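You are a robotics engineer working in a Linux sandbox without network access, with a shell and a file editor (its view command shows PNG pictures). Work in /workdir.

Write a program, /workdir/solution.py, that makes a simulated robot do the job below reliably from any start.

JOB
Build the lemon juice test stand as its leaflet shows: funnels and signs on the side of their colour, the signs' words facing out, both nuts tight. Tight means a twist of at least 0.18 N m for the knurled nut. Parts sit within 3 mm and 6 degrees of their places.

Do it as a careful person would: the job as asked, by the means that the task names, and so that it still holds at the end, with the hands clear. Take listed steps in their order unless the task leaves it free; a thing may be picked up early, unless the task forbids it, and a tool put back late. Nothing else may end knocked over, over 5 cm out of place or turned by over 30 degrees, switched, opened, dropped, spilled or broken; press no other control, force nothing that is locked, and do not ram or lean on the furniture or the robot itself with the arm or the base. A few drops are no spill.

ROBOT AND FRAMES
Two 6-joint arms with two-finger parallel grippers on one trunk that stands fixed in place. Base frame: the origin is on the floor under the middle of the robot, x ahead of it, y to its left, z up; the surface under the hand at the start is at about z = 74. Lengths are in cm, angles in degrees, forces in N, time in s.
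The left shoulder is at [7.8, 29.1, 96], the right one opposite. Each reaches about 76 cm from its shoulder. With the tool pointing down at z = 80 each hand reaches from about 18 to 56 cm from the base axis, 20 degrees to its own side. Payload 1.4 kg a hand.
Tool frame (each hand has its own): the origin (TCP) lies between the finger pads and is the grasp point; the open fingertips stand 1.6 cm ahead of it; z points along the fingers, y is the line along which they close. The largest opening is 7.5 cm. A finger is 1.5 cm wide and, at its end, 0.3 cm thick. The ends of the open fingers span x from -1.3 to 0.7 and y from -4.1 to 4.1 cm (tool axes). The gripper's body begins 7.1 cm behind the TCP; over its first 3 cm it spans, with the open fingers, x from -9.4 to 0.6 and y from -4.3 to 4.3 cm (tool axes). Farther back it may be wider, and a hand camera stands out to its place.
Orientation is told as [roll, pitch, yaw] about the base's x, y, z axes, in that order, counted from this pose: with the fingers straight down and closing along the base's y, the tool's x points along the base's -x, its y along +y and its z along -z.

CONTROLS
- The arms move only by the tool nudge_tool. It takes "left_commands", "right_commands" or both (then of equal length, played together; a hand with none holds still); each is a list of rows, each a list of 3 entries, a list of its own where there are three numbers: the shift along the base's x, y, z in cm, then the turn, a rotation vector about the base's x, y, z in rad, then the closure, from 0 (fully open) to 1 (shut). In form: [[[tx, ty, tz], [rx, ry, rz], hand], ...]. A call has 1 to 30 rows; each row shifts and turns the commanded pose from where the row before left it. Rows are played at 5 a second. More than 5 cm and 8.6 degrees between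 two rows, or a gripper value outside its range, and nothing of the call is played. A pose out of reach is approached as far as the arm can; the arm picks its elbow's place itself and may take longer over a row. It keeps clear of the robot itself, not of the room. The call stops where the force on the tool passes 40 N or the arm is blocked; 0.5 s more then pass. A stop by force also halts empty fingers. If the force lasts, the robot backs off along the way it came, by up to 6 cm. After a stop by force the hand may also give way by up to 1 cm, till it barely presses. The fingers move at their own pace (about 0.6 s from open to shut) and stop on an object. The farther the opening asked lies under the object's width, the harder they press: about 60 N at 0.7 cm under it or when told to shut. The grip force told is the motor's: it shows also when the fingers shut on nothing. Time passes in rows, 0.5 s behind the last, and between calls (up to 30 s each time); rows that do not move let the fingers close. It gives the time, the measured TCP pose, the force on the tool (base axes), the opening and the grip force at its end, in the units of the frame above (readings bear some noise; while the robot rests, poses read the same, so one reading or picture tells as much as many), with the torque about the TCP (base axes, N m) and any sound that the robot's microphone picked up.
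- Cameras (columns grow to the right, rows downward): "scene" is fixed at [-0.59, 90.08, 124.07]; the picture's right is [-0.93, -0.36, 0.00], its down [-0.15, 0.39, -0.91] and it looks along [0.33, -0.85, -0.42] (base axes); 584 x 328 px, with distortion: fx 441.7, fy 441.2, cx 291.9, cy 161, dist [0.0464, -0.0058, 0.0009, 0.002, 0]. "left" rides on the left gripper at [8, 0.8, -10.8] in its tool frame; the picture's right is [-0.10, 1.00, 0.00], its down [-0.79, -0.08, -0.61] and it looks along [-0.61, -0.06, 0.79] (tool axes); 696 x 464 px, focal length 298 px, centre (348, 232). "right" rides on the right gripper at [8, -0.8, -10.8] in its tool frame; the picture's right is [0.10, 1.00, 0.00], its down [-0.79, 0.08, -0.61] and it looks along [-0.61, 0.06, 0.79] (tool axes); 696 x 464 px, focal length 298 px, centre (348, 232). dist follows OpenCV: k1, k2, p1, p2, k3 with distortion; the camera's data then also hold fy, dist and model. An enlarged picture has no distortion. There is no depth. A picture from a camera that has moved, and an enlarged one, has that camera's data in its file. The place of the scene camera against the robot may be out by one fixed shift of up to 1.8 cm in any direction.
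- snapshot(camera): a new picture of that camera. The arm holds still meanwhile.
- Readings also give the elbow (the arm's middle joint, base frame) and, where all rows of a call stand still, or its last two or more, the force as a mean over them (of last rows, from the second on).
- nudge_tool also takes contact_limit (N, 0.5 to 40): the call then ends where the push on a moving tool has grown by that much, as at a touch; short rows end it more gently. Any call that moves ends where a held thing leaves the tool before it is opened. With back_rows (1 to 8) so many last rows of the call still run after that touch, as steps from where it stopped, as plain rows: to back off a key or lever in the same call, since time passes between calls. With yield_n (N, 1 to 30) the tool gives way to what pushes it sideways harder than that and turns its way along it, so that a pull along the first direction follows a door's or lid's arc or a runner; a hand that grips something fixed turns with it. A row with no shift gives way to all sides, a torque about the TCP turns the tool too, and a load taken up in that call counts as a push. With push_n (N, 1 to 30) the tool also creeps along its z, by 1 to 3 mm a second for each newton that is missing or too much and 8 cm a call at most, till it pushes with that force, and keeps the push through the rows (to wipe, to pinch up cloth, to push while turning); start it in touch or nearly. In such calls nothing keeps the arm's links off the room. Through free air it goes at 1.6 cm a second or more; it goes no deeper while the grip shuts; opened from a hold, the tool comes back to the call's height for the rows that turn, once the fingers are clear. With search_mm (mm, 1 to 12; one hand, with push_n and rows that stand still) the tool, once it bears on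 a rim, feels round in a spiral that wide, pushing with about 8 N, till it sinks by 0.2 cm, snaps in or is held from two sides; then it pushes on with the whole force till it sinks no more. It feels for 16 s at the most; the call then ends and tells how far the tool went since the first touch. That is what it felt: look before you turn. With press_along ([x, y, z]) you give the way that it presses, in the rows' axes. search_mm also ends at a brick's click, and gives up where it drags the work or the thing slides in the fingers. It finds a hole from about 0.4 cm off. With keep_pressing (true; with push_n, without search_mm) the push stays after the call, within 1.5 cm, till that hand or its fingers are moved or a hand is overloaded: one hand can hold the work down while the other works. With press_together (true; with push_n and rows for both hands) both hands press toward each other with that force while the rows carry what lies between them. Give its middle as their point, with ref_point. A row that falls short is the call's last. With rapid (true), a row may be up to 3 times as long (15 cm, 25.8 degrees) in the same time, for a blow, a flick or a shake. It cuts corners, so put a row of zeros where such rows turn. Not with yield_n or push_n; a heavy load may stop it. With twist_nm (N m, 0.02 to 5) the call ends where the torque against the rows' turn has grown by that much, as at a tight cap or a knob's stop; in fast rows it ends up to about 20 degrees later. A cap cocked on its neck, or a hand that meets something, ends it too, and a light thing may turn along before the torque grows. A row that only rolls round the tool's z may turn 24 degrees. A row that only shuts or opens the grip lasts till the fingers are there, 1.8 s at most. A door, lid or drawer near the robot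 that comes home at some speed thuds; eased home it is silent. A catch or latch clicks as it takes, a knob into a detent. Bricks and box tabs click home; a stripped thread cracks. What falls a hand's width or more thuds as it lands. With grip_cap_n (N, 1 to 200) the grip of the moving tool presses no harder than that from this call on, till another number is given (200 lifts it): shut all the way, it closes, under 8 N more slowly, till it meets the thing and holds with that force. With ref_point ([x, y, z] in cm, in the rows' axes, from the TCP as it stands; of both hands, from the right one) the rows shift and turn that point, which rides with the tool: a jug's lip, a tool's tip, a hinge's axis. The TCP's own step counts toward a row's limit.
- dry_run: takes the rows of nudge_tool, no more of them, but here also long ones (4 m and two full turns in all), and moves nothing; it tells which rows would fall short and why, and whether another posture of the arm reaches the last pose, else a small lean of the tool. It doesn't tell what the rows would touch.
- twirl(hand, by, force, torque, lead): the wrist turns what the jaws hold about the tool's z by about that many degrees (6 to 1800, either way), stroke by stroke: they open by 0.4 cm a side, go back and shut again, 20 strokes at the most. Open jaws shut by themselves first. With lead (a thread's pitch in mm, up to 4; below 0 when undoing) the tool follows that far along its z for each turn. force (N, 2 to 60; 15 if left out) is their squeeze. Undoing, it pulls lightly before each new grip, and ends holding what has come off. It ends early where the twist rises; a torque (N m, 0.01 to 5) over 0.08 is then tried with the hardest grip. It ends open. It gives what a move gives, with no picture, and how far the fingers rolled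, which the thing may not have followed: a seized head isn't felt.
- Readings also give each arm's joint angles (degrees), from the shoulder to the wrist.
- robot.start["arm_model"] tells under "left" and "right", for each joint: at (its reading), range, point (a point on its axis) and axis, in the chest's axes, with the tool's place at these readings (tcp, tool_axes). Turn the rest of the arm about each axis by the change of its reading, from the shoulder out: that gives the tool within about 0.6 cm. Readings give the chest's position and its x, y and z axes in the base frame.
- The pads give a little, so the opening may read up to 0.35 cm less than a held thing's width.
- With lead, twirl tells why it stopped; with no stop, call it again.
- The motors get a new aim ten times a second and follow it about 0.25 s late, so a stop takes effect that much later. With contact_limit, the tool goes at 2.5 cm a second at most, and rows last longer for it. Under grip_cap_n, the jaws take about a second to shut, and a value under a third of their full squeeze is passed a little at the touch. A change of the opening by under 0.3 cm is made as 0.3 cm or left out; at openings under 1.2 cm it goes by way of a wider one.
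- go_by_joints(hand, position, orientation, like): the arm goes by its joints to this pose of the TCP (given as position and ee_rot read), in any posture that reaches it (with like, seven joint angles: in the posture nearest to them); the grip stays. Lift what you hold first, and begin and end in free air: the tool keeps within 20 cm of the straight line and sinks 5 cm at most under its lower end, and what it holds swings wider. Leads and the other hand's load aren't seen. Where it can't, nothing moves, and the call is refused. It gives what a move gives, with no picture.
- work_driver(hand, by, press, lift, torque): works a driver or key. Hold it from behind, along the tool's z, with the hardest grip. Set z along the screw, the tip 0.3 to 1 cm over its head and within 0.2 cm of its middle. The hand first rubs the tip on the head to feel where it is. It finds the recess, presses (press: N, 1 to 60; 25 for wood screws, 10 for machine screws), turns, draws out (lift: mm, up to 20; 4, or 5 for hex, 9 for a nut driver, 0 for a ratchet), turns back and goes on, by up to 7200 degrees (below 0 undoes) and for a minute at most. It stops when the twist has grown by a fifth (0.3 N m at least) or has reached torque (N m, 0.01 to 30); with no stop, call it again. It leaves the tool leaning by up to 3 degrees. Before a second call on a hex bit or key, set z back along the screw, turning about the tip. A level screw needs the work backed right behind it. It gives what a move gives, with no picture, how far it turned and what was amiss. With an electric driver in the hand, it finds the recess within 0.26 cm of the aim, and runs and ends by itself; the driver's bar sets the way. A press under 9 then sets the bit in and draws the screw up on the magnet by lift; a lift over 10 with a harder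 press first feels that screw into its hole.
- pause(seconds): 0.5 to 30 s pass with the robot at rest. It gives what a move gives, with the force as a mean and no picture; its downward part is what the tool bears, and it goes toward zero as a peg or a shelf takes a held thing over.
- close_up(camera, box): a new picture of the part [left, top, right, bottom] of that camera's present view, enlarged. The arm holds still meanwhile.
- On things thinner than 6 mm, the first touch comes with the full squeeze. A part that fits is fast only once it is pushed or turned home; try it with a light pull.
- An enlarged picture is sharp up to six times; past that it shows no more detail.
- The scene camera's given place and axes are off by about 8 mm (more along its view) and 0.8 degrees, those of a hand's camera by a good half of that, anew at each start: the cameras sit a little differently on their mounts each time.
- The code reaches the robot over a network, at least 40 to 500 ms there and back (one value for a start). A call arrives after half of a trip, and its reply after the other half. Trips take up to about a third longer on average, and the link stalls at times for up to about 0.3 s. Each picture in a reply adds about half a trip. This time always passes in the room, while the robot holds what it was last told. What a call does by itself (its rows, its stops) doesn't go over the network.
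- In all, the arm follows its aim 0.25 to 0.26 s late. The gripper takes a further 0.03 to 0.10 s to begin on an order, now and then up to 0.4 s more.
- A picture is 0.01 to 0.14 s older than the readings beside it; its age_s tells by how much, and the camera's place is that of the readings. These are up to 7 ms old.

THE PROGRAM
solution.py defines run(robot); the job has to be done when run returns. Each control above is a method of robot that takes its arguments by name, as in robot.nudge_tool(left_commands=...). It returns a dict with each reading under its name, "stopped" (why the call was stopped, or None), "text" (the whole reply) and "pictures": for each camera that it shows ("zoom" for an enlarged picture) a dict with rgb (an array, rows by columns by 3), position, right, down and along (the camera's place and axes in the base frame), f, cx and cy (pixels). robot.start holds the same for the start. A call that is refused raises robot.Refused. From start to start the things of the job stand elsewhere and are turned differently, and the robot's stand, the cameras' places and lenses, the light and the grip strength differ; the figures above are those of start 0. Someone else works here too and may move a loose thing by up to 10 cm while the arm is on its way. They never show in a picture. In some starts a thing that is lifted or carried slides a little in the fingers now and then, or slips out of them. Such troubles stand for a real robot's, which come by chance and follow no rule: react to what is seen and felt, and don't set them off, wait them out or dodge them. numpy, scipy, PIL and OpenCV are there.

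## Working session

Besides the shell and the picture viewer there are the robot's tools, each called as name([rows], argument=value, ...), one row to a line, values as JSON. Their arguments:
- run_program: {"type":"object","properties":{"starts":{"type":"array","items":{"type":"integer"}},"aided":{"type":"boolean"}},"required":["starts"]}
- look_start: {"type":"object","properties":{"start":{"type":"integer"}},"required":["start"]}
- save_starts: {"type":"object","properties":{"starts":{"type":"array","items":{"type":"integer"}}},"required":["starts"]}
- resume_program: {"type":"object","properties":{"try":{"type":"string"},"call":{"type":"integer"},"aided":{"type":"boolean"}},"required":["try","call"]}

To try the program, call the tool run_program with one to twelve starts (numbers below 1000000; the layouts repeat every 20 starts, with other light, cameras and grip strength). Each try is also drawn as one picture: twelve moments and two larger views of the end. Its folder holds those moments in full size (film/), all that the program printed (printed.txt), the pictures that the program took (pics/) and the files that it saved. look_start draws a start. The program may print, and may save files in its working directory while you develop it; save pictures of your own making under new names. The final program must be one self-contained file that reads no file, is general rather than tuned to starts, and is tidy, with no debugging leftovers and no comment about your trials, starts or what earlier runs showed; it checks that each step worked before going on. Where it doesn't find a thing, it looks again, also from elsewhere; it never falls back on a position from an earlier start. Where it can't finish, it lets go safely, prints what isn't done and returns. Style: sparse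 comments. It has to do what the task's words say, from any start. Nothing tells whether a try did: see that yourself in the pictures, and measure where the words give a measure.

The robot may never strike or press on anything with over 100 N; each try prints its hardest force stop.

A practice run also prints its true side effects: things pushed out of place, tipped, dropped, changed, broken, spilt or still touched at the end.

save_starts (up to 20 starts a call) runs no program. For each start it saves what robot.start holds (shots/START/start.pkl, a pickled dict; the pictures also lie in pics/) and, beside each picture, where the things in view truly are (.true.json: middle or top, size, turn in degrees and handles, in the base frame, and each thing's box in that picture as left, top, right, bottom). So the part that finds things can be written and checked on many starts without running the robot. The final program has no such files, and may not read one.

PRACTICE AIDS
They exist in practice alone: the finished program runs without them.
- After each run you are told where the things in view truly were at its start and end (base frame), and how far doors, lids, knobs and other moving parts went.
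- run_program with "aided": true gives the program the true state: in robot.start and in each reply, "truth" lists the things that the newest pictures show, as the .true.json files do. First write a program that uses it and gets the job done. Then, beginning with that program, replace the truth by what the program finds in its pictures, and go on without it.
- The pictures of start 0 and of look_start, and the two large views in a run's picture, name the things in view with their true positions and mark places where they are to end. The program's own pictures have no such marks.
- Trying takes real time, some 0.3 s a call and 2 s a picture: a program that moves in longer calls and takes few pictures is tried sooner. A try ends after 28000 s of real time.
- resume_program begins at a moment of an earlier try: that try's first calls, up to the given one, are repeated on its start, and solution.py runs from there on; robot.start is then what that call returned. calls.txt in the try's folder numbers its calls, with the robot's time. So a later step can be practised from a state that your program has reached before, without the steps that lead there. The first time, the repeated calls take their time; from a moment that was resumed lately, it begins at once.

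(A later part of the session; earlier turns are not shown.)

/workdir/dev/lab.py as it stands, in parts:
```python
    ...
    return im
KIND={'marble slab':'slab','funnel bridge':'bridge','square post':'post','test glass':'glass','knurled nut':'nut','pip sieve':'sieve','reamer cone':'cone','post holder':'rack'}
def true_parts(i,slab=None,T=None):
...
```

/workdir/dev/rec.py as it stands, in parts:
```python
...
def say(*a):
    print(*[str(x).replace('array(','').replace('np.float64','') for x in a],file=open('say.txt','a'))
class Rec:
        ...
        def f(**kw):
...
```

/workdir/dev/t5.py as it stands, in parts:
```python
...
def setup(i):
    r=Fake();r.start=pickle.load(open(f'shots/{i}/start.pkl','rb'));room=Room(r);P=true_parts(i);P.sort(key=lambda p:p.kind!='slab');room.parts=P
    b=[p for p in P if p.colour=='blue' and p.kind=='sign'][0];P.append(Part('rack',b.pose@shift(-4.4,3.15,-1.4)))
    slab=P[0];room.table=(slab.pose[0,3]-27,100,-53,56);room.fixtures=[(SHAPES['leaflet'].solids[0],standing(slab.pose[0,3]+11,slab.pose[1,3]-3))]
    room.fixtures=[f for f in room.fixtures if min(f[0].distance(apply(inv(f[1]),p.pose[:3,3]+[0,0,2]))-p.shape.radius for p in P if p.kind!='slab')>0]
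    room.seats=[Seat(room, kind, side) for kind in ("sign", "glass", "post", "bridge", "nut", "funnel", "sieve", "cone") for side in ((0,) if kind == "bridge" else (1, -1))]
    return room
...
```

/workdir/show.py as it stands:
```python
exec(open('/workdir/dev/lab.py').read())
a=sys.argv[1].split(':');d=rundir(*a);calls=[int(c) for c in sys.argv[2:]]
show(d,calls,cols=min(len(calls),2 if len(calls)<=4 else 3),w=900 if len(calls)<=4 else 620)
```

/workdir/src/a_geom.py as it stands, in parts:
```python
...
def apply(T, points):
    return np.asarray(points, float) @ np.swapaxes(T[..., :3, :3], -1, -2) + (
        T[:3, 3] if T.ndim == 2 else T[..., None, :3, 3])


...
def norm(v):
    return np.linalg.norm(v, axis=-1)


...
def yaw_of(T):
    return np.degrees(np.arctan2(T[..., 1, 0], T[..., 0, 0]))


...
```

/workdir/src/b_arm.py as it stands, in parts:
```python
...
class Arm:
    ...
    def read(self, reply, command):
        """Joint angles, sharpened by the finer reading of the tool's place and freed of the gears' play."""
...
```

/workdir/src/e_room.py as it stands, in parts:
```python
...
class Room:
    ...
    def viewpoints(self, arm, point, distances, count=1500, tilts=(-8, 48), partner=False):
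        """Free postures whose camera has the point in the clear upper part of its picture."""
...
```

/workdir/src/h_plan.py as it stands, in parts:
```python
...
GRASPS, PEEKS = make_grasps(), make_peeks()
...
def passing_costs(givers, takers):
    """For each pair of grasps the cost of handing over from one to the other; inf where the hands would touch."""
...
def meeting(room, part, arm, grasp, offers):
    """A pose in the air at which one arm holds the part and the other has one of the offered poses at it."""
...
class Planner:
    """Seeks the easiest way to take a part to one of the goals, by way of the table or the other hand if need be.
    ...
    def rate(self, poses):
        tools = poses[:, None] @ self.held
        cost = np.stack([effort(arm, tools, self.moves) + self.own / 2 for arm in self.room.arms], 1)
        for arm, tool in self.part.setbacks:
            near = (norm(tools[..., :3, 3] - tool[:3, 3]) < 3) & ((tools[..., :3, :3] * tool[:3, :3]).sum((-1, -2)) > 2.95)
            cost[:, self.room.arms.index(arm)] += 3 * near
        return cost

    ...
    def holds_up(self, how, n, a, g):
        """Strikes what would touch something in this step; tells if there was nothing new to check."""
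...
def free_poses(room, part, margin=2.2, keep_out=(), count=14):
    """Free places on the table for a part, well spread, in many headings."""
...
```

```bash
cd /workdir && cat /tmp/t5.py; echo ----; cat dev/mock.py; echo ----; cat /tmp/q1.py; echo; cat dev/stat.py; ls runs | tail -20; tail -5 runs/040_start40/say.txt; cat runs/040_start40/printed.txt | tail
```

```text
exec(open('/workdir/dev/lab.py').read())
say=lambda *a:None
def setup(i):
    r=Fake();r.start=pickle.load(open(f'shots/{i}/start.pkl','rb'));room=Room(r);P=true_parts(i);P.sort(key=lambda p:p.kind!='slab');room.parts=P
    b=[p for p in P if p.colour=='blue' and p.kind=='sign'][0];P.append(Part('rack',b.pose@shift(-4.4,3.15,-1.4)))
    slab=P[0];room.table=(slab.pose[0,3]-27,100,-53,56);room.fixtures=[(SHAPES['leaflet'].solids[0],standing(slab.pose[0,3]+11,slab.pose[1,3]-3))]
    room.fixtures=[f for f in room.fixtures if min(f[0].distance(apply(inv(f[1]),p.pose[:3,3]+[0,0,2]))-p.shape.radius for p in P if p.kind!='slab')>0]
    room.seats=[Seat(room, kind, side) for kind in ("sign", "glass", "post", "bridge", "nut", "funnel", "sieve", "cone") for side in ((0,) if kind == "bridge" else (1, -1))]
    return room
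if __name__=='__main__':
  for i in map(int,sys.argv[1:]):
    room=setup(i);out=[]
    for seat in room.seats:
        t=time.time();T=seat.pose();p=min([p for p in room.parts if (p.kind,p.colour)==(seat.kind,seat.colour) and not p.done],key=lambda p:norm(p.pose[:2,3]-T[:2,3]))
        try:
            P=Planner(room,p,turned(T,p.shape.period));pl=P.steps()
            if len(pl)>2 or P.total>4.5: out.append(f'{p.name}{seat.side} {P.total:.1f} {time.time()-t:.0f}s '+' '.join(f'{h[0]}{a.name[0].upper()}{180-lean_of(g.pose):.0f}/{leeway(a.joints(P_@g.pose)):.0f}' for h,a,g,P_ in pl))
        except Trouble as e: out.append(f'!!! {e}')
        p.pose=T;p.done=True;seat.part=p
    print(i,'\n    '.join(out),flush=True)
----
"""control-flow smoke test: ideal arms with dry friction, vision that confirms every guess"""
exec(open('/tmp/t5.py').read().split("if __name__")[0])
import traceback
VERB='-v' in sys.argv
def say(*a):
    if VERB or not str(a[0]).startswith('  ') or 'TROUBLE' in str(a[0]): print(*[str(x).replace('array(','').replace('np.float64','') for x in a],flush=True)
truth=lambda *a:None
checkpoint=lambda *a:None
class Mock:
    Refused=KeyError
    def __init__(s,start):
        s.start=start;s.t=0;s.log=[];s.cmd={};s.q={};s.w={'left':7.5,'right':7.5};s.hint=4;s.turns=0
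        for n in('left','right'):
            a=Arm(s,n);s.cmd[n]=a.pose_read();s.q[n]=a.q
    def reply(s,stopped=None):
        r=dict(stopped=stopped,text='',time_s=s.t);s.log.append(0)
        if stopped: s.cmd={n:forward(k,s.q[n]) for n,k in(('left',1),('right',-1))}
        for n,side in(('left',1),('right',-1)):
            q=s.q[n];T=forward(side,q);k=-side
            r[n+'_position']=T[:3,3];r[n+'_ee_rot']=Rotation.from_matrix((T@turn(Y,180))[:3,:3]).as_euler('xyz',degrees=True)
            r[n+'_joint angles']=[k*q[0],q[1],0,q[2],q[3],k*q[4]+90,k*q[5]];r[n+'_grip_width']=s.w[n];r[n+'_torque']=[0,0,.1+.5*(s.turns>12)];r[n+'_contact_force']=[0,0,0]
        return r
    def nudge_tool(s,left_commands=None,right_commands=None,**k):
        for n,side,rows in(('left',1,left_commands),('right',-1,right_commands)):
            for t,r,c in rows or[]:
                assert norm(np.array(t))<=5 and np.degrees(norm(np.array(r)))<=8.6 and len(rows)<=30
                s.cmd[n]=moved(s.cmd[n],np.r_[t,np.degrees(r)]);c_=inverse(side,s.cmd[n]);assert np.isfinite(c_).all()
                f,g=loading(s.q[n]);s.q[n]=np.clip(s.q[n],c_-g-f,c_-g+f);s.w[n]=7.5*(1-c) if c<1 else (s.w[n] if getattr(s,'c'+n,0)==1 else s.hint);setattr(s,'c'+n,c)
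        s.t+=.5+.2*len(left_commands or right_commands)
        if 'twist_nm' in k: s.turns+=1
        return s.reply('torque' if 'twist_nm' in k and s.turns>12 else None)
    def go_by_joints(s,**k): return s.reply()
    def pic(s,name):
        r=s.reply();r['pictures']={name:dict(rgb=np.zeros((464,696,3),np.uint8),f=298,cx=348,cy=232)};return r
    def snapshot(s,camera): return s.pic(camera)
    def close_up(s,camera,box): return s.pic('zoom')
class Fit:
    def __init__(s,shape,guess,spread,views,others=(),search=True): s.pose=guess;s.good=True;s.match=s.weakest=.9;s.match=np.random.choice([.2,.9]) if shape is SHAPES['socket'] else .9;s.count=99;s.worth=1
_c=close_on
def close_on(arm,part,grasp,*a): arm.robot.hint=grasp.width-.05;return _c(arm,part,grasp,*a)
_f=fill
def fill(room,seat):
    _f(room,seat);p=seat.part;y=yaw_of(seat.pose());p.pose=standing(*seat.pose()[:3,3],y+(round((yaw_of(p.pose)-y)/p.shape.period)*p.shape.period if p.shape.period else 0))
_s=screw_on
def screw_on(room,seat): room.robot.turns=0;room.robot.hint=2.5;return _s(room,seat)
if __name__=='__main__':
  for i in [int(a) for a in sys.argv[1:] if a.isdigit()]:
    room=setup(i);room.robot=m=Mock(room.robot.start)
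    for a in room.arms: a.robot=m;a.wood=np.zeros(3)
    K=[a[2:].split(',') for a in sys.argv if a.startswith('k=')]
    if K: room.seats=[s for s in room.seats if s.kind in K[0]]
    t=time.time()
    try: build(room)
    except Exception: print(traceback.format_exc()[-900:])
    print('layout',i,'sim',round(m.t),'calls',len(m.log),'cpu',round(time.time()-t))
----
import pickle,sys,numpy as np
np.set_printoptions(precision=2,suppress=True,linewidth=200)
L=pickle.load(open(f'/workdir/runs/{sys.argv[1]}/log.pkl','rb'))
a,b=int(sys.argv[2]),int(sys.argv[3]);h=sys.argv[4] if len(sys.argv)>4 else 'left'
for i in range(a,min(b,len(L))):
    n,kw,r=L[i]
    rows=kw.get(h+'_commands')
    print(i,n,len(rows) if rows else '', r.get(h+'_joint angles'),r.get(h+'_position'),r.get(h+'_contact_force'),r.get('stopped'))
    if rows and len(rows)<=3: print('     ',[(np.round(x[0],2).tolist(),np.degrees(x[1]).round(1).tolist()) for x in rows])

import sys,re,glob
for d in sum([sorted(glob.glob(f'/workdir/runs/{int(a):03d}_start*')) for a in sys.argv[1:]],[]):
    out=[];kind=None;n=[];dep=0
    for l in open(d+'/say.txt'):
        m=re.match(r'[\d.]+ (\d+) (?:red |blue )?(\w+) \[\(\'(\w+)\', \'(\w)\w+\', (\d+)',l)
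        if m:
            if n and (len(n)>1): out.append(f'{kind}@{call}{arm}:'+','.join(n))
            call,kind,arm=m[1],m[2],m[4].upper()+m[5];n=[]
        if l.startswith('    probe'): dep=float(l.split()[1])
        if l.startswith('    seen'):
            v=[float(x) for x in re.findall(r'-?\d+\.\d*',l)];n.append(f'{v[2]-dep:+.2f}' if v[2]>.3 else 'in')
    print(d.split('/')[-1],' '.join(out))
038_start2
038_start9
039_start20
039_start22
039_start31
039_start33
040_start40
040_start41
040_start43
040_start44
040_start45
040_start46
040_start47
040_start48
040_start50
040_start52
040_start54
040_start55
041_start43
041_start45
    came [ 0.03  0.03 -0.09 -0.07 -0.05 -0.04]
     trim 1 [-0.08  0.05 -0.09  0.04  0.2  -0.05]
    width 6.63
    held bridge 0.85 0.73 190 [-0.18  0.01  0.02  0.66 -0.09  0.14] 
    held bridge 0.83 0.76 190 [ 0.05  0.01  0.02 -0.14  1.46  0.11] 
```

```bash
cd /workdir && cat > /tmp/m1.py <<'E'
exec(open('/tmp/t5.py').read().split("if __name__")[0])
import tracemalloc,resource
tracemalloc.start()
def meas(name,f):
    tracemalloc.reset_peak();t=time.time();r=f();print(name,round(tracemalloc.get_traced_memory()[1]/1e6),'MB',round(time.time()-t,1),'s',flush=True);return r
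room=setup(int(sys.argv[1]));print('rss',resource.getrusage(0).ru_maxrss/1e3)
for kind in ('bridge','funnel','cone','sign','glass'):
    p=[p for p in room.parts if p.kind==kind][0]
    S=meas('free '+kind,lambda:free_poses(room,p))
    P=meas('init',lambda:Planner(room,p,S[:4]))
    meas('rate %d'%len(S),lambda:P.rate(np.array(S)))
    meas('pass %d'%len(P.grasps),lambda:passing_costs(P.grasps,P.grasps))
    meas('holds',lambda:P.holds_up('pick',0,0,0))
meas('view',lambda:room.viewpoints(room.arms[0],np.array([45,0,76.]),(30,56),6000))
meas('meet',lambda:meeting(room,[p for p in room.parts if p.kind=='cone'][0],room.arms[0],GRASPS['cone'][3],PEEKS))
print('rss',resource.getrusage(0).ru_maxrss/1e3)
E
python3 /tmp/m1.py 0
```

```text
rss 103.488
free bridge 1900 MB 6.5 s
init 3 MB 0.0 s
rate 38 3 MB 0.0 s
pass 20 5 MB 0.2 s
holds 3 MB 0.0 s
free funnel 48 MB 0.1 s
init 6 MB 0.0 s
rate 120 54 MB 0.1 s
pass 480 62 MB 81.6 s
holds 6 MB 0.0 s
free cone 51 MB 0.1 s
init 7 MB 0.0 s
rate 336 43 MB 0.1 s
pass 144 19 MB 7.7 s
holds 6 MB 0.0 s
free sign 48 MB 0.1 s
init 3 MB 0.0 s
rate 336 23 MB 0.1 s
pass 72 11 MB 2.0 s
holds 3 MB 0.0 s
free glass 48 MB 0.1 s
init 5 MB 0.0 s
rate 336 105 MB 0.3 s
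pass 360 46 MB 43.0 s
holds 7 MB 0.0 s
view 80 MB 0.3 s
meet 56 MB 0.1 s
rss 1981.3
```

```bash
cd /workdir && python3 dev/stat.py 40; awk '/ 304 post/,/CK/' runs/040_start48/say.txt | cut -c1-210 | head -60
```

```text
040_start40 
040_start41 
040_start43 sign@101R22:-0.10,in nut@383R34:in,in,in,in,in,in,in,in,in
040_start44 sign@59L28:-0.08,-0.03,-0.07,-0.02,+0.07,+0.02,+0.01,-0.02,+0.03 bridge@563L28:-1.04,-0.04,in funnel@979R42:-2.08,in
040_start45 
040_start46 
040_start47 post@262R38:-1.19,-1.28,-1.24,in nut@417R35:in,in,in,in,in,in,in,in
040_start48 post@304L42:+0.34,+0.34,+0.33,+0.31,+0.29,+0.30,+0.31,+0.34,+0.28
040_start50 
040_start52 sign@97L49:+0.01,in post@325L22:-0.12,in
040_start54 post@180L36:+0.07,+0.07,+0.07,+0.05,in
040_start55 nut@352R35:in,in,in funnel@799R27:-0.09,-0.09,-0.03,in
601.9 304 post [('seat', 'left', 42, [52.62, -3.55]))]
    held post 0.76 0.53 46 [-0.05 -0.    0.2   0.09 -0.93  0.15] 
    base slab 0.4 0.14 12 [-0.06  0.01 -0.03  0.14  0.09 -0.01]
    came [-0.12  0.1   1.9  -0.02  0.12  0.03]
     trim 1 [-0.11  0.06 -0.43  0.45  0.27  0.03]
    held post 0.76 0.72 43 [-0.01  0.    0.01 -0.02 -0.07  0.02] 
    base slab 0.29 0.25 12 [ 0.07  0.01  0.02 -0.03 -0.    0.12]
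     trim 6 [-0.15  0.08 -0.53  0.67  0.49  0.32]
    probe 1.6 [ 0.08 -0.13  1.91 -0.62 -0.34 -0.36]
    wiggle [ 0.16 -0.19  1.91 -0.76 -0.35 -0.33]
    held post 0.74 0.73 43 [-0.01 -0.    0.01  0.01 -0.08  0.  ] 
    base slab 0.41 0.34 16 [-0.06 -0.   -0.03  0.05  0.02 -0.08]
    seen [ 0.24 -0.2   1.94 -0.88 -0.38 -0.26]
    TRUE [('square post', [53.1, -4.1, 83.2], -171.0, 1), ('square post', [49.4, 20.5, 81.6], -81.0, 0)]
    came [ 0.23 -0.14  1.96 -0.33 -0.04  0.15]
     trim 1 [-0.19  0.09 -0.44  0.5  -0.38 -0.84]
    held post 0.71 0.69 42 [-0.01 -0.02 -0.01  0.09 -0.04 -0.07] 
    base slab 0.47 0.37 18 [ 0.02 -0.02  0.02 -0.03 -0.02  0.  ]
     trim 3 [-0.18  0.12 -0.58  0.65 -0.29 -0.44]
    probe 1.6 [ 0.08 -0.25  1.92 -0.58  0.42  0.37]
    wiggle [ 0.14 -0.31  1.95 -0.67  0.36  0.34]
    held post 0.74 0.71 42 [ 0.01 -0.01  0.    0.02 -0.   -0.02] 
    base slab 0.41 0.43 15 [-0.   -0.05  0.04 -0.06 -0.04 -0.05]
    seen [ 0.14 -0.31  1.94 -0.68  0.39  0.34]
    TRUE [('square post', [53.2, -4.1, 83.2], -170.0, 2), ('square post', [49.4, 20.5, 81.6], -81.0, 0)]
    came [ 0.19  0.05  2.14 -0.12 -0.18  0.15]
     trim 2 [-0.13  0.13 -0.54  0.58  0.16  0.02]
    held post 0.73 0.71 43 [-0.01 -0.    0.    0.01 -0.05 -0.02] 
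    base slab 0.46 0.32 16 [-0.04  0.   -0.02  0.03  0.01 -0.05]
     trim 1 [-0.19  0.08 -0.68  0.91  0.31  0.09]
    probe 1.6 [ 0.09 -0.25  1.87 -0.76 -0.07 -0.16]
    wiggle [ 0.21 -0.38  1.92 -1.02 -0.21 -0.21]
    held post 0.68 0.69 41 [-0.02 -0.   -0.01  0.01 -0.06 -0.01] 
    base slab 0.41 0.33 14 [-0.01 -0.02  0.01 -0.02 -0.01 -0.01]
    seen [ 0.21 -0.38  1.93 -1.08 -0.21 -0.21]
    TRUE [('square post', [53.1, -4.2, 83.2], -171.0, 2), ('square post', [49.4, 20.5, 81.6], -81.0, 0)]
    held post 0.74 0.51 52 [ 0.05 -0.01 -0.04 -0.02  0.07 -0.1 ] 
    base slab 0.37 0.17 14 [-0.05 -0.01 -0.01  0.08  0.05 -0.05]
    came [-0.36  0.28  1.95  0.3   0.58  0.17]
     trim 2 [-0.11  0.1  -0.62  0.53  0.27 -0.05]
    held post 0.72 0.71 44 [-0.01  0.01  0.   -0.02 -0.02  0.03] 
    base slab 0.34 0.33 16 [ 0.08  0.    0.02 -0.04 -0.01  0.12]
     trim 2 [-0.18  0.1  -0.74  0.69  0.55  0.11]
    probe 1.6 [ 0.03 -0.18  1.86 -0.61 -0.17 -0.15]
    wiggle [ 0.14 -0.26  1.91 -0.72 -0.26 -0.16]
    held post 0.74 0.7 43 [ 0.   -0.   -0.    0.01 -0.    0.01] 
    base slab 0.36 0.45 4 [ 0.02  0.02 -0.    0.01  0.01  0.03]
    seen [ 0.14 -0.26  1.91 -0.73 -0.26 -0.17]
    TRUE [('square post', [53.2, -4.1, 83.2], -171.0, 2), ('square post', [49.4, 20.5, 81.6], -81.0, 0)]
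    came [-0.03  0.09  1.89  0.19  0.11  0.11]
     trim 2 [-0.21  0.2  -0.6   0.51  0.3   0.06]
    held post 0.71 0.68 46 [-0.    0.    0.    0.   -0.04  0.01] 
    base slab 0.3 0.24 6 [ 0.08  0.03  0.02 -0.02 -0.    0.13]
     trim 3 [-0.16  0.1  -0.6   0.2  -0.12 -0.9 ]
    probe 1.6 [ 0.06 -0.03  1.89 -0.16  0.35  0.85]
    wiggle [ 0.09 -0.11  1.89 -0.24  0.29  0.74]
    held post 0.73 0.7 43 [-0.01  0.01  0.   -0.01 -0.05  0.02] 
    base slab 0.2 0.23 4 [ 0.03  0.02 -0.    0.    0.01  0.06]
    seen [ 0.1  -0.12  1.89 -0.29  0.26  0.73]
    TRUE [('square post', [53.2, -4.1, 83.2], -170.0, 3), ('square post', [49.4, 20.5, 81.6], -81.0, 0)]
```

```bash
cd /workdir && ls runs/040_start48/p3[0-3]*.png | head -8; grep -n "square post\|marble" runs/040_start48/printed.txt | head; python3 - <<'E'
exec(open('/tmp/t5.py').read().split("if __name__")[0])
room=setup(8);s=room.parts[0].pose;print(s[:3,3],yaw_of(s),apply(s,[[12.5,1,0],[-12.5,1,0]]))
E
awk '/ 304 post/,/CK/' runs/040_start48/say.txt | cut -c1-210 | tail -42
```

```text
runs/040_start48/p30.png
runs/040_start48/p301.png
runs/040_start48/p303.png
runs/040_start48/p307.png
runs/040_start48/p308.png
runs/040_start48/p312.png
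runs/040_start48/p313.png
runs/040_start48/p32.png
[52.3  8.3 74. ] 99.0 [[49.36 20.49 74.  ]
 [53.27 -4.2  74.  ]]
    came [ 0.13  0.02  1.94  0.14 -0.17 -0.03]
     trim 2 [-0.23  0.01 -0.72  0.12  0.56  0.89]
    held post 0.74 0.7 46 [-0.   -0.   -0.    0.01 -0.   -0.01] 
    base slab 0.54 0.44 18 [-0.03 -0.04  0.02 -0.04 -0.02 -0.06]
     trim 3 [-0.25  0.18 -1.05  1.16  0.47  1.12]
    probe 1.6 [ 0.09 -0.39  1.9  -0.87  0.09 -1.16]
    wiggle [ 0.15 -0.49  1.94 -1.1   0.07 -1.18]
    held post 0.73 0.69 44 [-0.   -0.    0.   -0.   -0.02  0.  ] 
    base slab 0.38 0.26 18 [0.04 0.03 0.   0.01 0.   0.07]
    seen [ 0.15 -0.49  1.94 -1.12  0.06 -1.18]
    TRUE [('square post', [53.0, -4.5, 83.2], -172.0, 2), ('square post', [49.4, 20.5, 81.6], -81.0, 0)]
    came [ 0.21  0.12  2.1   0.25 -0.14  0.07]
     trim 2 [-0.31  0.16 -0.79  0.52  0.04 -0.72]
    held post 0.73 0.7 46 [ 0.   -0.    0.    0.01  0.   -0.01] 
    base slab 0.92 0.85 14 [ 0.03 -0.05  0.05 -0.09 -0.04  0.01]
     trim 6 [-0.24  0.11 -0.9   0.14 -0.1  -0.48]
    probe 1.6 [0.04 0.06 1.85 0.04 0.55 0.33]
    wiggle [ 0.05 -0.03  1.88 -0.02  0.5   0.27]
    held post 0.71 0.7 43 [-0.    0.    0.   -0.02 -0.01  0.  ] 
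    base slab 0.43 0.32 16 [ 0.    0.01 -0.    0.01  0.    0.01]
    seen [ 0.05 -0.03  1.88 -0.03  0.48  0.28]
    TRUE [('square post', [53.1, -4.1, 83.2], -170.0, 3), ('square post', [49.4, 20.5, 81.6], -81.0, 0)]
    TROUBLE the post does not go in
798.2 461 post [('seat', 'left', 40, [52.56, -3.64]))]
    held post 0.8 0.6 67 [ 0.2  -0.04 -0.13  0.44  1.77  0.11] 
    base slab 0.93 0.87 120 [-0.06 -0.13  0.16 -0.5   0.13  0.1 ]
    came [-0.03  0.14  2.11 -0.12  0.28  0.03]
     trim 2 [-0.18  0.08 -0.57  0.24 -0.    1.03]
    held post 0.76 0.72 67 [ 0.02  0.   -0.01  0.01  0.14  0.02] 
    base slab 0.93 0.9 122 [ 0.03  0.04  0.03 -0.   -0.04  0.08]
     trim 1 [-0.17  0.13 -0.65  0.38  0.08  0.63]
    probe 1.6 [ 0.   -0.    1.48 -0.02  0.47 -0.65]
    wiggle [ 0.1  -0.1   0.56 -0.07  0.36 -0.64]
    down [ 0.12 -0.11 -0.05  0.    0.39 -0.35]
    held post 0.73 0.67 49 [-0.02  0.    0.02 -0.01 -0.13  0.02] 
    base slab 0.89 0.83 146 [-0.   -0.08 -0.03  0.02  0.04  0.03]
    seen [ 0.15 -0.02 -0.01  0.03  0.22 -0.39]
    TRUE [('square post', [53.2, -4.2, 81.6], -81.0, 0), ('square post', [49.4, 20.5, 81.6], -81.0, 0)]
    see post 0.83 0.68 77 [ 0.05 -0.15  0.04 -0.77 -0.13  0.03]
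    result [  0.27  -0.08   0.06  -0.16   2.21 179.76] True
    TRUE [('square post', [53.2, -4.2, 81.6], -81.0, 0), ('square post', [49.4, 20.5, 81.6], -81.0, 0)]
CK 482 post-1 830.8 665 58
```

```bash
cd /workdir && python3 show.py 40:48 301 307 308 312 313 463 2>&1 | tail -3
```

```text
    h=int(w*464/696);s=min(w/im.shape[1],h/im.shape[0]);im=cv2.resize(im,None,fx=s,fy=s,interpolation=cv2.INTER_AREA if s<1 else cv2.INTER_CUBIC)
                             ^^^^^^^^
AttributeError: 'NoneType' object has no attribute 'shape'
```

View /workdir/v/a.png

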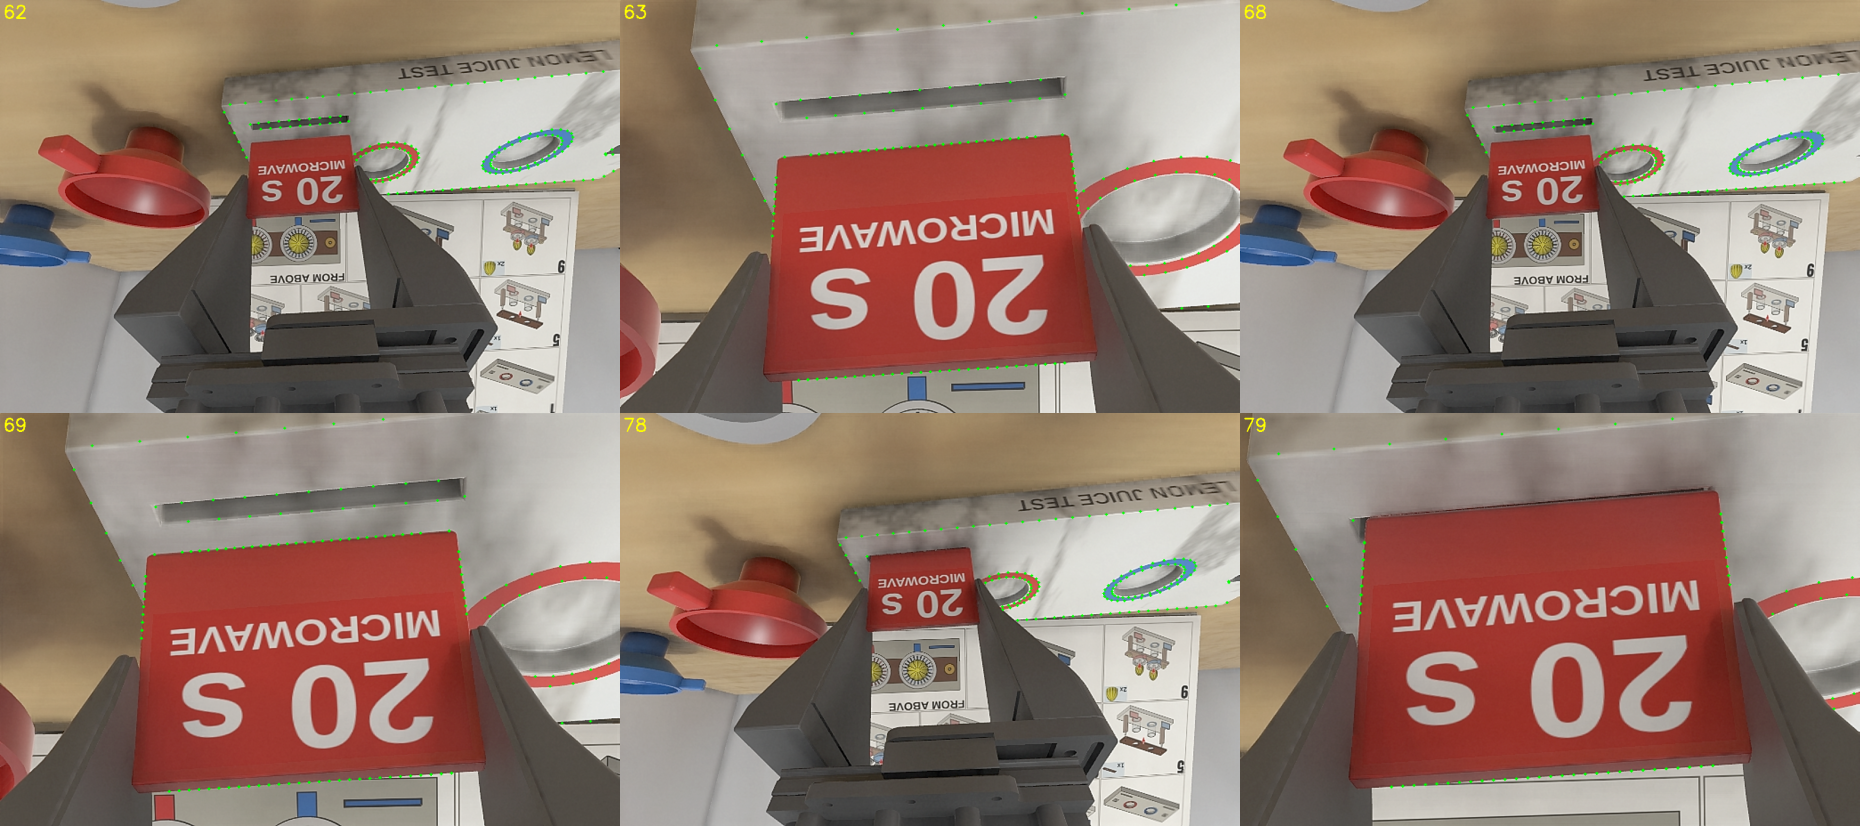

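```bash
cd /workdir && ls runs/040_start48/p46*.png; python3 show.py 40:48 301 307 308 312 313 $(ls runs/040_start48/p46*.png | head -1 | grep -o 'p46[0-9]' | tr -d p) 2>&1 | tail -3
```

```text
runs/040_start48/p46.png
runs/040_start48/p464.png
runs/040_start48/p465.png
```

View /workdir/v/a.png

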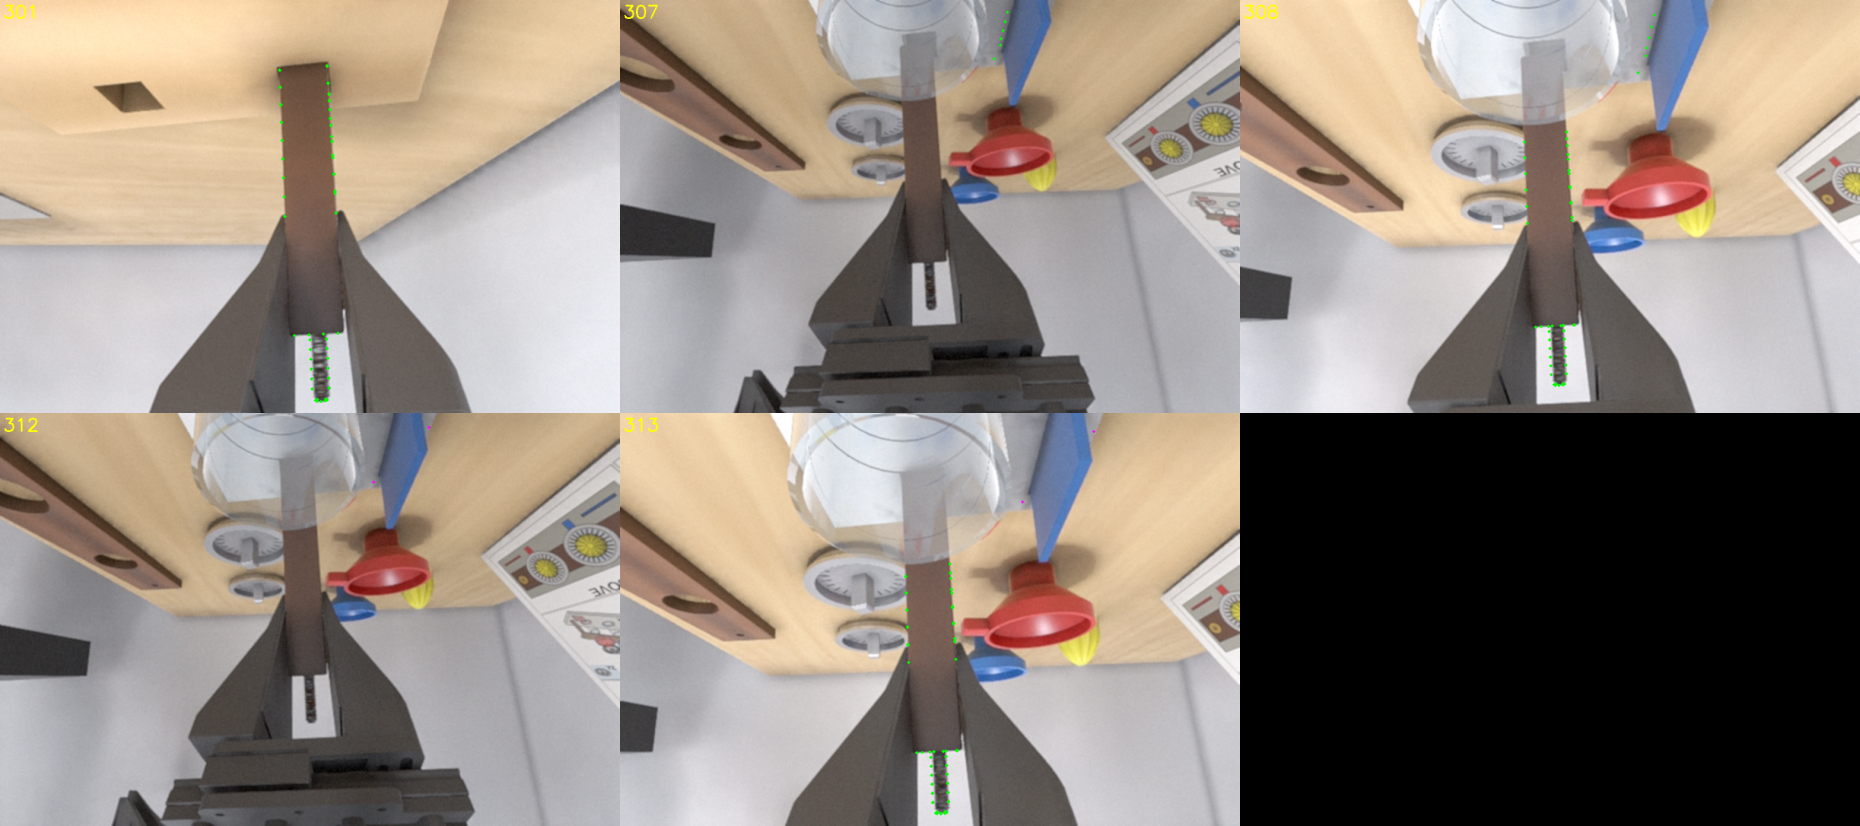

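```bash
cd /workdir && awk '/ 262 post/,/CK/' runs/040_start47/say.txt | grep -v "held\|came" | cut -c1-150 | head -32; echo; awk '/ 180 post/,/CK/' runs/040_start54/say.txt | grep -v "came" | cut -c1-150 | head -14
```

```text
449.7 262 post [('seat', 'right', 38, [59.52, -7.6 ]))]
    base slab 0.9 0.82 151 [ 0.09  0.19 -0.07  0.7  -0.04  0.38]
     trim 0 [-0.21 -0.13 -0.83 -0.25  0.37 -0.35]
    base slab 0.89 0.81 157 [ 0.01 -0.04  0.02 -0.01 -0.03 -0.  ]
     trim 3 [-0.34 -0.15 -0.96 -0.24  0.58 -0.17]
    probe 1.6 [ 0.06 -0.01  1.49 -0.27  0.41  0.15]
    wiggle [ 0.2   0.01  1.07 -0.22  0.29  0.13]
    down [ 0.22  0.03  0.71 -0.07  0.02 -0.03]
    base slab 0.9 0.81 113 [ 0.02  0.03  0.13 -0.09 -0.15 -0.07]
    seen [ 0.19  0.03  0.41  0.14  0.4  -0.21]
    TRUE [('square post', [60.2, 32.3, 81.4], -94.0, 0), ('square post', [58.7, -9.3, 82.2], -163.0, 3)]
     trim 2 [-0.01  0.01 -0.21  0.33 -0.01 -0.01]
    base slab 0.91 0.82 139 [ 0.01 -0.09 -0.12 -0.02  0.08 -0.06]
     trim 2 [-0.17 -0.08 -0.5   0.28  0.56  0.06]
    probe 1.6 [ 0.06  0.01  1.49 -0.55 -0.01 -0.08]
    wiggle [ 0.22  0.05  0.93 -0.54 -0.26 -0.1 ]
    down [ 0.19  0.    0.56 -0.48 -0.49 -0.19]
    base slab 0.9 0.75 113 [ 0.02 -0.03  0.12  0.02 -0.12  0.01]
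    seen [ 0.19  0.03  0.32 -0.41 -0.38 -0.39]
    TRUE [('square post', [60.2, 32.3, 81.4], -94.0, 0), ('square post', [58.6, -9.2, 82.1], -164.0, 4)]
     trim 0 [-0.08 -0.07 -0.44 -0.12  0.3  -0.37]
    base slab 0.9 0.82 140 [-0.03  0.06 -0.13 -0.03  0.11  0.03]
     trim 1 [-0.25 -0.11 -0.77 -0.52  1.19 -0.4 ]
    probe 1.6 [ 0.11  0.03  1.46  0.09 -0.38  0.35]
    wiggle [ 0.19  0.11  0.95  0.34 -0.46  0.13]
    down [ 0.16  0.09  0.61  0.37 -0.68  0.08]
    base slab 0.88 0.72 117 [ 0.03  0.02  0.13  0.01 -0.11 -0.03]
    seen [ 0.22  0.04  0.36  0.52 -0.61 -0.24]
    TRUE [('square post', [60.2, 32.3, 81.4], -94.0, 0), ('square post', [58.6, -9.3, 82.1], -164.0, 4)]
    base slab 0.89 0.79 151 [ 0.02 -0.05 -0.09 -0.    0.08 -0.04]
     trim 1 [-0.09 -0.02 -0.37  0.09  0.43  0.21]
    base slab 0.9 0.82 128 [-0.02  0.05 -0.04  0.03  0.02  0.04]

283.9 180 post [('seat', 'left', 36, [ 41.66, -14.77]))]
    held post 0.85 0.66 52 [ 0.03  0.   -0.02  0.45  0.05  0.49] 
    base slab 0.93 0.87 36 [ 0.17 -0.26  0.03  0.5  -0.68  0.24]
     trim 2 [ 0.    0.08 -0.25  0.33 -0.1  -0.05]
    held post 0.86 0.81 50 [ 0.01  0.   -0.01 -0.01  0.07  0.02] 
    base slab 0.95 0.92 27 [ 0.02 -0.01  0.01 -0.02 -0.02  0.02]
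     trim 2 [-0.07  0.11 -0.34  0.43  0.1  -0.05]
    probe 1.6 [-0.   -0.13  1.63 -0.25  0.04 -0.  ]
    wiggle [ 0.03 -0.19  1.68 -0.31 -0.04  0.08]
    held post 0.83 0.78 50 [ 0.01  0.   -0.01 -0.    0.05  0.  ] 
    base slab 0.96 0.94 27 [ 0.01 -0.01  0.01 -0.02 -0.03 -0.  ]
    seen [ 0.03 -0.17  1.67 -0.24 -0.02  0.08]
    TRUE [('square post', [51.6, 30.0, 81.4], -99.0, 0), ('square post', [42.3, -15.2, 83.2], -180.0, 0)]
     trim 2 [-0.02 -0.   -0.23 -0.05  0.16 -0.12]
```

```bash
cd /workdir && grep -B9 -A3 "False" runs/040_start44/say.txt | cut -c1-190 | head -40; grep -B12 "post is not to be" runs/040_start44/say.txt | cut -c1-190;  grep -B3 "can't be made out" runs/040_start4[457]/say.txt runs/040_start52/say.txt | cut -c1-190
```

```text
    base slab 0.87 0.69 72 [-0.11 -0.07 -0.04  0.02  0.03  0.03]
     trim 3 [-0.27  0.35 -1.5   0.17  0.91 -0.02]
    probe 1.6 [-0.03 -0.08  0.82  1.01  0.41  0.03]
    down [ 0.05 -0.08  1.1   1.14  0.34  0.01]
    held post 0.86 0.82 44 [-0.    0.01 -0.02 -0.04  0.03  0.06] 
    base slab 0.85 0.74 92 [ 0.03 -0.18 -0.   -0.16  0.09 -0.1 ]
    seen [ 0.13 -0.01  0.01  1.61  0.48  0.2 ]
    TRUE [('square post', [52.1, -12.3, 81.6], -87.0, 2)]
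    see post 0.67 0.33 80 [-0.1   0.16 -0.11 -0.46  0.02  1.7 ]
    result [ 0.01  0.29  0.87  0.17 -0.23  1.93] False
    TRUE [('square post', [51.9, -12.1, 81.6], -88.0, 0)]
703.0 440 post [('pick', 'right', 21, [ 51.37, -11.88])), ('seat', 'right', 21, [ 51.36, -12.16]))]
    see post 0.67 0.24 80 [-0.02 -0.01  0.02  0.69  0.05 -1.87]
    result [ 0.01  0.29  0.87  0.17 -0.23  1.93] False
    TRUE [('square post', [51.9, -12.1, 81.6], -88.0, 0)]
703.0 440 post [('pick', 'right', 21, [ 51.37, -11.88])), ('seat', 'right', 21, [ 51.36, -12.16]))]
    see post 0.67 0.24 80 [-0.02 -0.01  0.02  0.69  0.05 -1.87]
    see post 0.67 0.5 160 [-0.22 -0.04 -0.46  0.72 -0.08 -1.51]
    TROUBLE the post was not where it had been
725.4 450 post [('pick', 'right', 35, [ 51.15, -11.92])), ('seat', 'right', 35, [ 51.36, -12.16]))]
    see post 0.66 0.23 77 [ 0.12  0.01 -0.12  0.15 -0.01 -0.69]
    see post 0.7 0.32 154 [ 0.   -0.05 -0.33  0.17  0.05 -0.76]
      cand post 0.01 0.22 0.23 243 [ 51.62 -16.94]
      cand post 0.0 0.22 0.2 238 [ 49.1  -15.14]
      cand post 0.0 0.17 0.17 261 [ 46.89 -16.75]
    TROUBLE the post is not to be found
runs/040_start44/say.txt-    offered 0.86 0.55 98 [-0.29 -0.69 -0.37  1.97 -1.24  1.29]
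runs/040_start44/say.txt-    came [-0.02 -0.04 -0.05 -0.17 -0.36  0.21]
runs/040_start44/say.txt-    offered 0.89 0.24 79 [ 0.04 -0.03  0.07 -1.29  0.87 -0.96]
runs/040_start44/say.txt:    TROUBLE the red sign can't be made out in the other hand
--
runs/040_start45/say.txt-    offered 0.91 0.51 94 [-0.1   0.1  -0.04  0.46  0.43 -1.04]
runs/040_start45/say.txt-    came [ 0.06  0.17  0.05 -0.08  0.14 -0.14]
runs/040_start45/say.txt-    offered 0.8 0.27 82 [-0.09 -0.18  0.15  0.14  0.48 -0.09]
runs/040_start45/say.txt:    TROUBLE the red sign can't be made out in the other hand
--
runs/040_start47/say.txt-123.3 58 red sign [('air', 'right', 180, [36.19, -2.14])), ('air', 'left', 42, [36.15, -2.09])), ('seat', 'left', 42, [54.2 , -7.24]))]
runs/040_start47/say.txt-    held red sign 0.97 0.97 77 [ 0.01  0.   -0.01 -0.01  0.11  0.03] 
runs/040_start47/say.txt-    offered 0.97 0.26 80 [ 0.22  0.14  0.03  0.04 -0.18  0.2 ]
runs/040_start47/say.txt:    TROUBLE the red sign can't be made out in the other hand
--
runs/040_start52/say.txt-    offered 0.76 0.54 78 [-1.18 -0.9   0.21  0.96 -4.49  1.36]
runs/040_start52/say.txt-    came [-0.04  0.03 -0.3   0.22  0.65 -0.08]
runs/040_start52/say.txt-    offered 0.5 0.22 88 [ 0.27  0.24 -0.12 -1.69  1.19 -0.29]
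runs/040_start52/say.txt:    TROUBLE the red sign can't be made out in the other hand
```

```bash
cd /workdir && python3 - <<'E'
import re,glob,numpy as np
for d in sorted(glob.glob('runs/03[89]_start*')+glob.glob('runs/040_start*')):
    out=[];step=''
    for l in open(d+'/say.txt'):
        m=re.match(r'[\d.]+ (\d+) (?:red |blue )?(\w+) \[\(\'(\w+)\'',l)
        if m: step=f'{m[2]}@{m[1]}{m[3][0]}'
        if l.startswith('    held'):
            v=np.array([float(x) for x in re.findall(r'-?\d+\.\d*',l.split('[')[1])])
            if np.linalg.norm(v[:3])>.45 and float(re.findall(r'\d\.\d+',l)[1])>.33: out.append(f'{step}:{np.linalg.norm(v[:3]):.1f}')
        if 'DROP' in l: out.append(step+':DROP')
    print(d[5:],' '.join(out))
E
grep -h -B7 -A3 "DROP" runs/040_start4[58]/say.txt | cut -c1-220
```

```text
038_start2 
038_start9 
039_start20 glass@279p:1.4 post@309p:0.5
039_start22 sign@58s:0.7 bridge@269s:0.5
039_start31 post@218p:0.6
039_start33 
040_start40 
040_start41 cone@763s:0.5
040_start43 
040_start44 funnel@966p:0.5
040_start45 post@237t:1.5 bridge@321s:DROP
040_start46 bridge@287s:0.7 bridge@287s:DROP
040_start47 post@244t:0.5
040_start48 glass@215s:DROP bridge@492p:DROP
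040_start50 glass@148p:0.6
040_start52 funnel@744p:0.6 funnel@744p:0.5
040_start54 post@267p:1.3
040_start55 post@212p:0.6
     trim 0 [-0.09 -0.08 -0.09 -0.21  0.32 -0.1 ]
    width 6.51
    held bridge 0.88 0.78 199 [ 0.12 -0.01 -0.03 -0.05  0.43  0.14] 
    held bridge 0.89 0.86 199 [ 0.   -0.   -0.01  0.04  0.12  0.04] 
603.1 321 bridge [('seat', 'right', 43, [59.22, -1.59]))]
   STOP 321 stopped in row 17 (right hand): the held thing left the tool; the commanded pose is now the measured one
   RESET []
    DROP [58.88 -1.59 92.87]
    TRUE [('funnel bridge', [54.9, 0.3, 78.8], -77.0, 127)]
    see bridge 0.25 0.05 161 [ 0.04 -0.05 -0.09 -0.14  0.12 -0.12]
Traceback (most recent call last):
--
    sank [ 0.08 -0.02  0.07 -0.33  0.01 -0.21]
    width 4.24
    held glass 0.68 0.55 87 [-0.29 -0.09  0.16  0.39 -0.24 -0.37] 
    held glass 0.75 0.64 87 [-0.02 -0.02  0.03  0.11 -0.2  -0.1 ] 
460.8 215 glass [('seat', 'left', 56, [51.34,  3.51]))]
   STOP 215 stopped in row 7 (left hand): the held thing left the tool; the commanded pose is now the measured one
   RESET []
    DROP [72.2  31.94 85.48]
    TRUE [('test glass', [50.5, 13.3, 79.3], -15.0, 0), ('test glass', [74.8, 31.1, 77.8], 89.0, 0)]
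    see glass 0.42 0.37 286 [ 1.57  0.05  0.34 -0.1  -0.07  0.  ]
485.9 227 glass [('pick', 'left', 56, [73.78, 31.99])), ('seat', 'left', 56, [51.34,  3.51]))]
--
    came [ 0.35 -0.3  -0.92 -0.16 -0.57  0.51]
     trim 2 [-0.25  0.38 -1.09  1.37  0.79  0.51]
    sank [-0.    0.09 -0.1   0.47  0.13  0.49]
    width 6.53
    held bridge 0.81 0.66 199 [ 0.16 -0.03 -0.06  1.04  0.43  0.33] 
   STOP 501 stopped in row 8 (left hand): the held thing left the tool; the commanded pose is now the measured one
   RESET []
    DROP [ 33.96 -13.69  78.83]
    TRUE [('funnel bridge', [34.3, -13.6, 74.6], -87.0, 0)]
    see bridge 0.16 0.1 228 [-0.13 -0.27 -0.06  0.01  0.17 -2.16]
    found again [ 33.83 -13.56]
```

```bash
cd /workdir && for s in 41 43 47 55; do echo == $s; awk '/nut \[\(.seat/,/gap/' runs/040_start$s/say.txt | grep "nut \[\|probe\|wiggle\|down\|seen\|TRUE\|result\|gap" | sed -e "s/('knurled nut', \[[0-9., -]*, 74.8\], [0-9., -]*)//; s/knurled nut//" | cut -c1-110 | head -$([ $s = 43 ] && echo 16 || echo 13); done
```

```text
== 41
557.4 325 nut [('seat', 'right', 0, [ 46.92, -16.98]))]
    probe 0.4 [-0.02  0.07 -0.04 -0.52  0.84  0.18]
    down [-0.01  0.06 -0.06 -0.44  0.85  0.15]
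    seen [-0.06  0.09 -0.07 -0.23  0.8   0.09]
    TRUE [('', [46.1, -16.6, 89.0], -50.0, 1), ]
    result [  -0.24    0.07   -0.06   -1.25    0.47 -134.93] True
    TRUE [('', [46.0, -16.6, 89.0], -50.0, 0), ]
    TRUE [('', [46.0, -16.6, 89.0], -50.0, 0), ]
    TRUE [('', [46.0, -16.6, 89.0], -50.0, 0), ]
   gap 0.5473502642717051
906.9 455 nut [('seat', 'left', 1, [45.58,  7.91]))]
    probe 0.4 [-0.12  0.01  0.09  0.08  1.13  0.21]
    down [-0.1   0.   -0.02  0.11  1.18  0.21]
== 43
703.6 383 nut [('seat', 'right', 34, [ 62.32, -15.43]))]
    probe 0.4 [-0.01 -0.02  0.25 -0.14  0.24  0.21]
    wiggle [ 0.23  0.07  0.25  0.09 -0.27  0.26]
    seen [ 0.09 -0.03  0.26  0.11 -0.42  0.07]
    TRUE [('', [62.1, -14.8, 89.4], 61.0, 0), ]
    probe 0.4 [0.08 0.04 0.27 0.26 0.38 0.18]
    wiggle [ 0.35  0.12  0.28  0.44 -0.21  0.2 ]
    seen [ 0.16  0.07  0.25  0.49 -0.27 -0.07]
    TRUE [('', [62.2, -14.7, 89.4], 61.0, 1), ]
    probe 0.4 [ 0.19  0.02  0.24  0.39 -0.04  0.22]
    wiggle [ 0.62  0.15  0.27  0.64 -1.01  0.27]
    seen [ 0.37  0.06  0.22  0.81 -1.09 -0.22]
    TRUE [('', [62.6, -14.7, 89.4], 61.0, 1), ]
    probe 0.4 [ 0.02  0.01  0.26 -0.31  0.07  0.05]
    wiggle [ 0.27  0.1   0.27 -0.08 -0.46  0.1 ]
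    seen [ 0.11  0.05  0.23 -0.02 -0.5  -0.08]
== 47
654.0 417 nut [('seat', 'right', 35, [59.71, -7.56]))]
    probe 0.4 [ 0.03 -0.04  0.41  0.01  0.13 -0.23]
    wiggle [ 0.27  0.03  0.43  0.24 -0.42 -0.27]
    seen [ 0.02 -0.03  0.27  0.47 -0.64 -0.65]
    TRUE [, ('', [58.9, -9.3, 89.4], -166.0, 0)]
    probe 0.4 [ 0.14  0.03  0.39  0.35  0.22 -0.55]
    wiggle [ 0.18  0.04  0.39  0.5  -0.01 -0.6 ]
    seen [ 0.2   0.08  0.29  0.51  0.18 -0.63]
    TRUE [, ('', [59.0, -9.2, 89.4], -167.0, 1)]
    probe 0.4 [ 0.12  0.05  0.37 -0.64 -0.34  0.38]
    wiggle [ 0.16  0.12  0.4  -0.52 -0.61  0.41]
    seen [ 0.11  0.07  0.29 -0.45 -0.63  0.34]
    TRUE [, ('', [58.9, -9.2, 89.4], -166.0, 1)]
== 55
578.8 352 nut [('seat', 'right', 35, [ 60.23, -12.58]))]
    probe 0.4 [ 0.11  0.03  0.41 -0.3   0.06 -0.15]
    wiggle [ 0.23  0.14  0.46 -0.2  -0.34 -0.09]
    seen [ 0.11 -0.01  0.29 -0.14 -0.35 -0.31]
    TRUE [('', [59.6, -14.4, 89.4], 51.0, 0), ]
    probe 0.4 [ 0.08  0.03  0.4  -0.29  0.36 -0.05]
    wiggle [ 0.23  0.07  0.45 -0.22 -0.07  0.02]
    seen [ 0.13  0.02  0.28 -0.19 -0.04 -0.13]
    TRUE [('', [59.6, -14.3, 89.4], 51.0, 1), ]
    probe 0.4 [ 0.11  0.04  0.29 -0.3   0.24  0.17]
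    wiggle [-0.03  0.02 -0.01 -0.33  0.55  0.23]
    down [ 0.12 -0.01 -0.08 -0.27  0.15  0.1 ]
    seen [ 0.2   0.03 -0.09 -0.09 -0.43  0.25]
```

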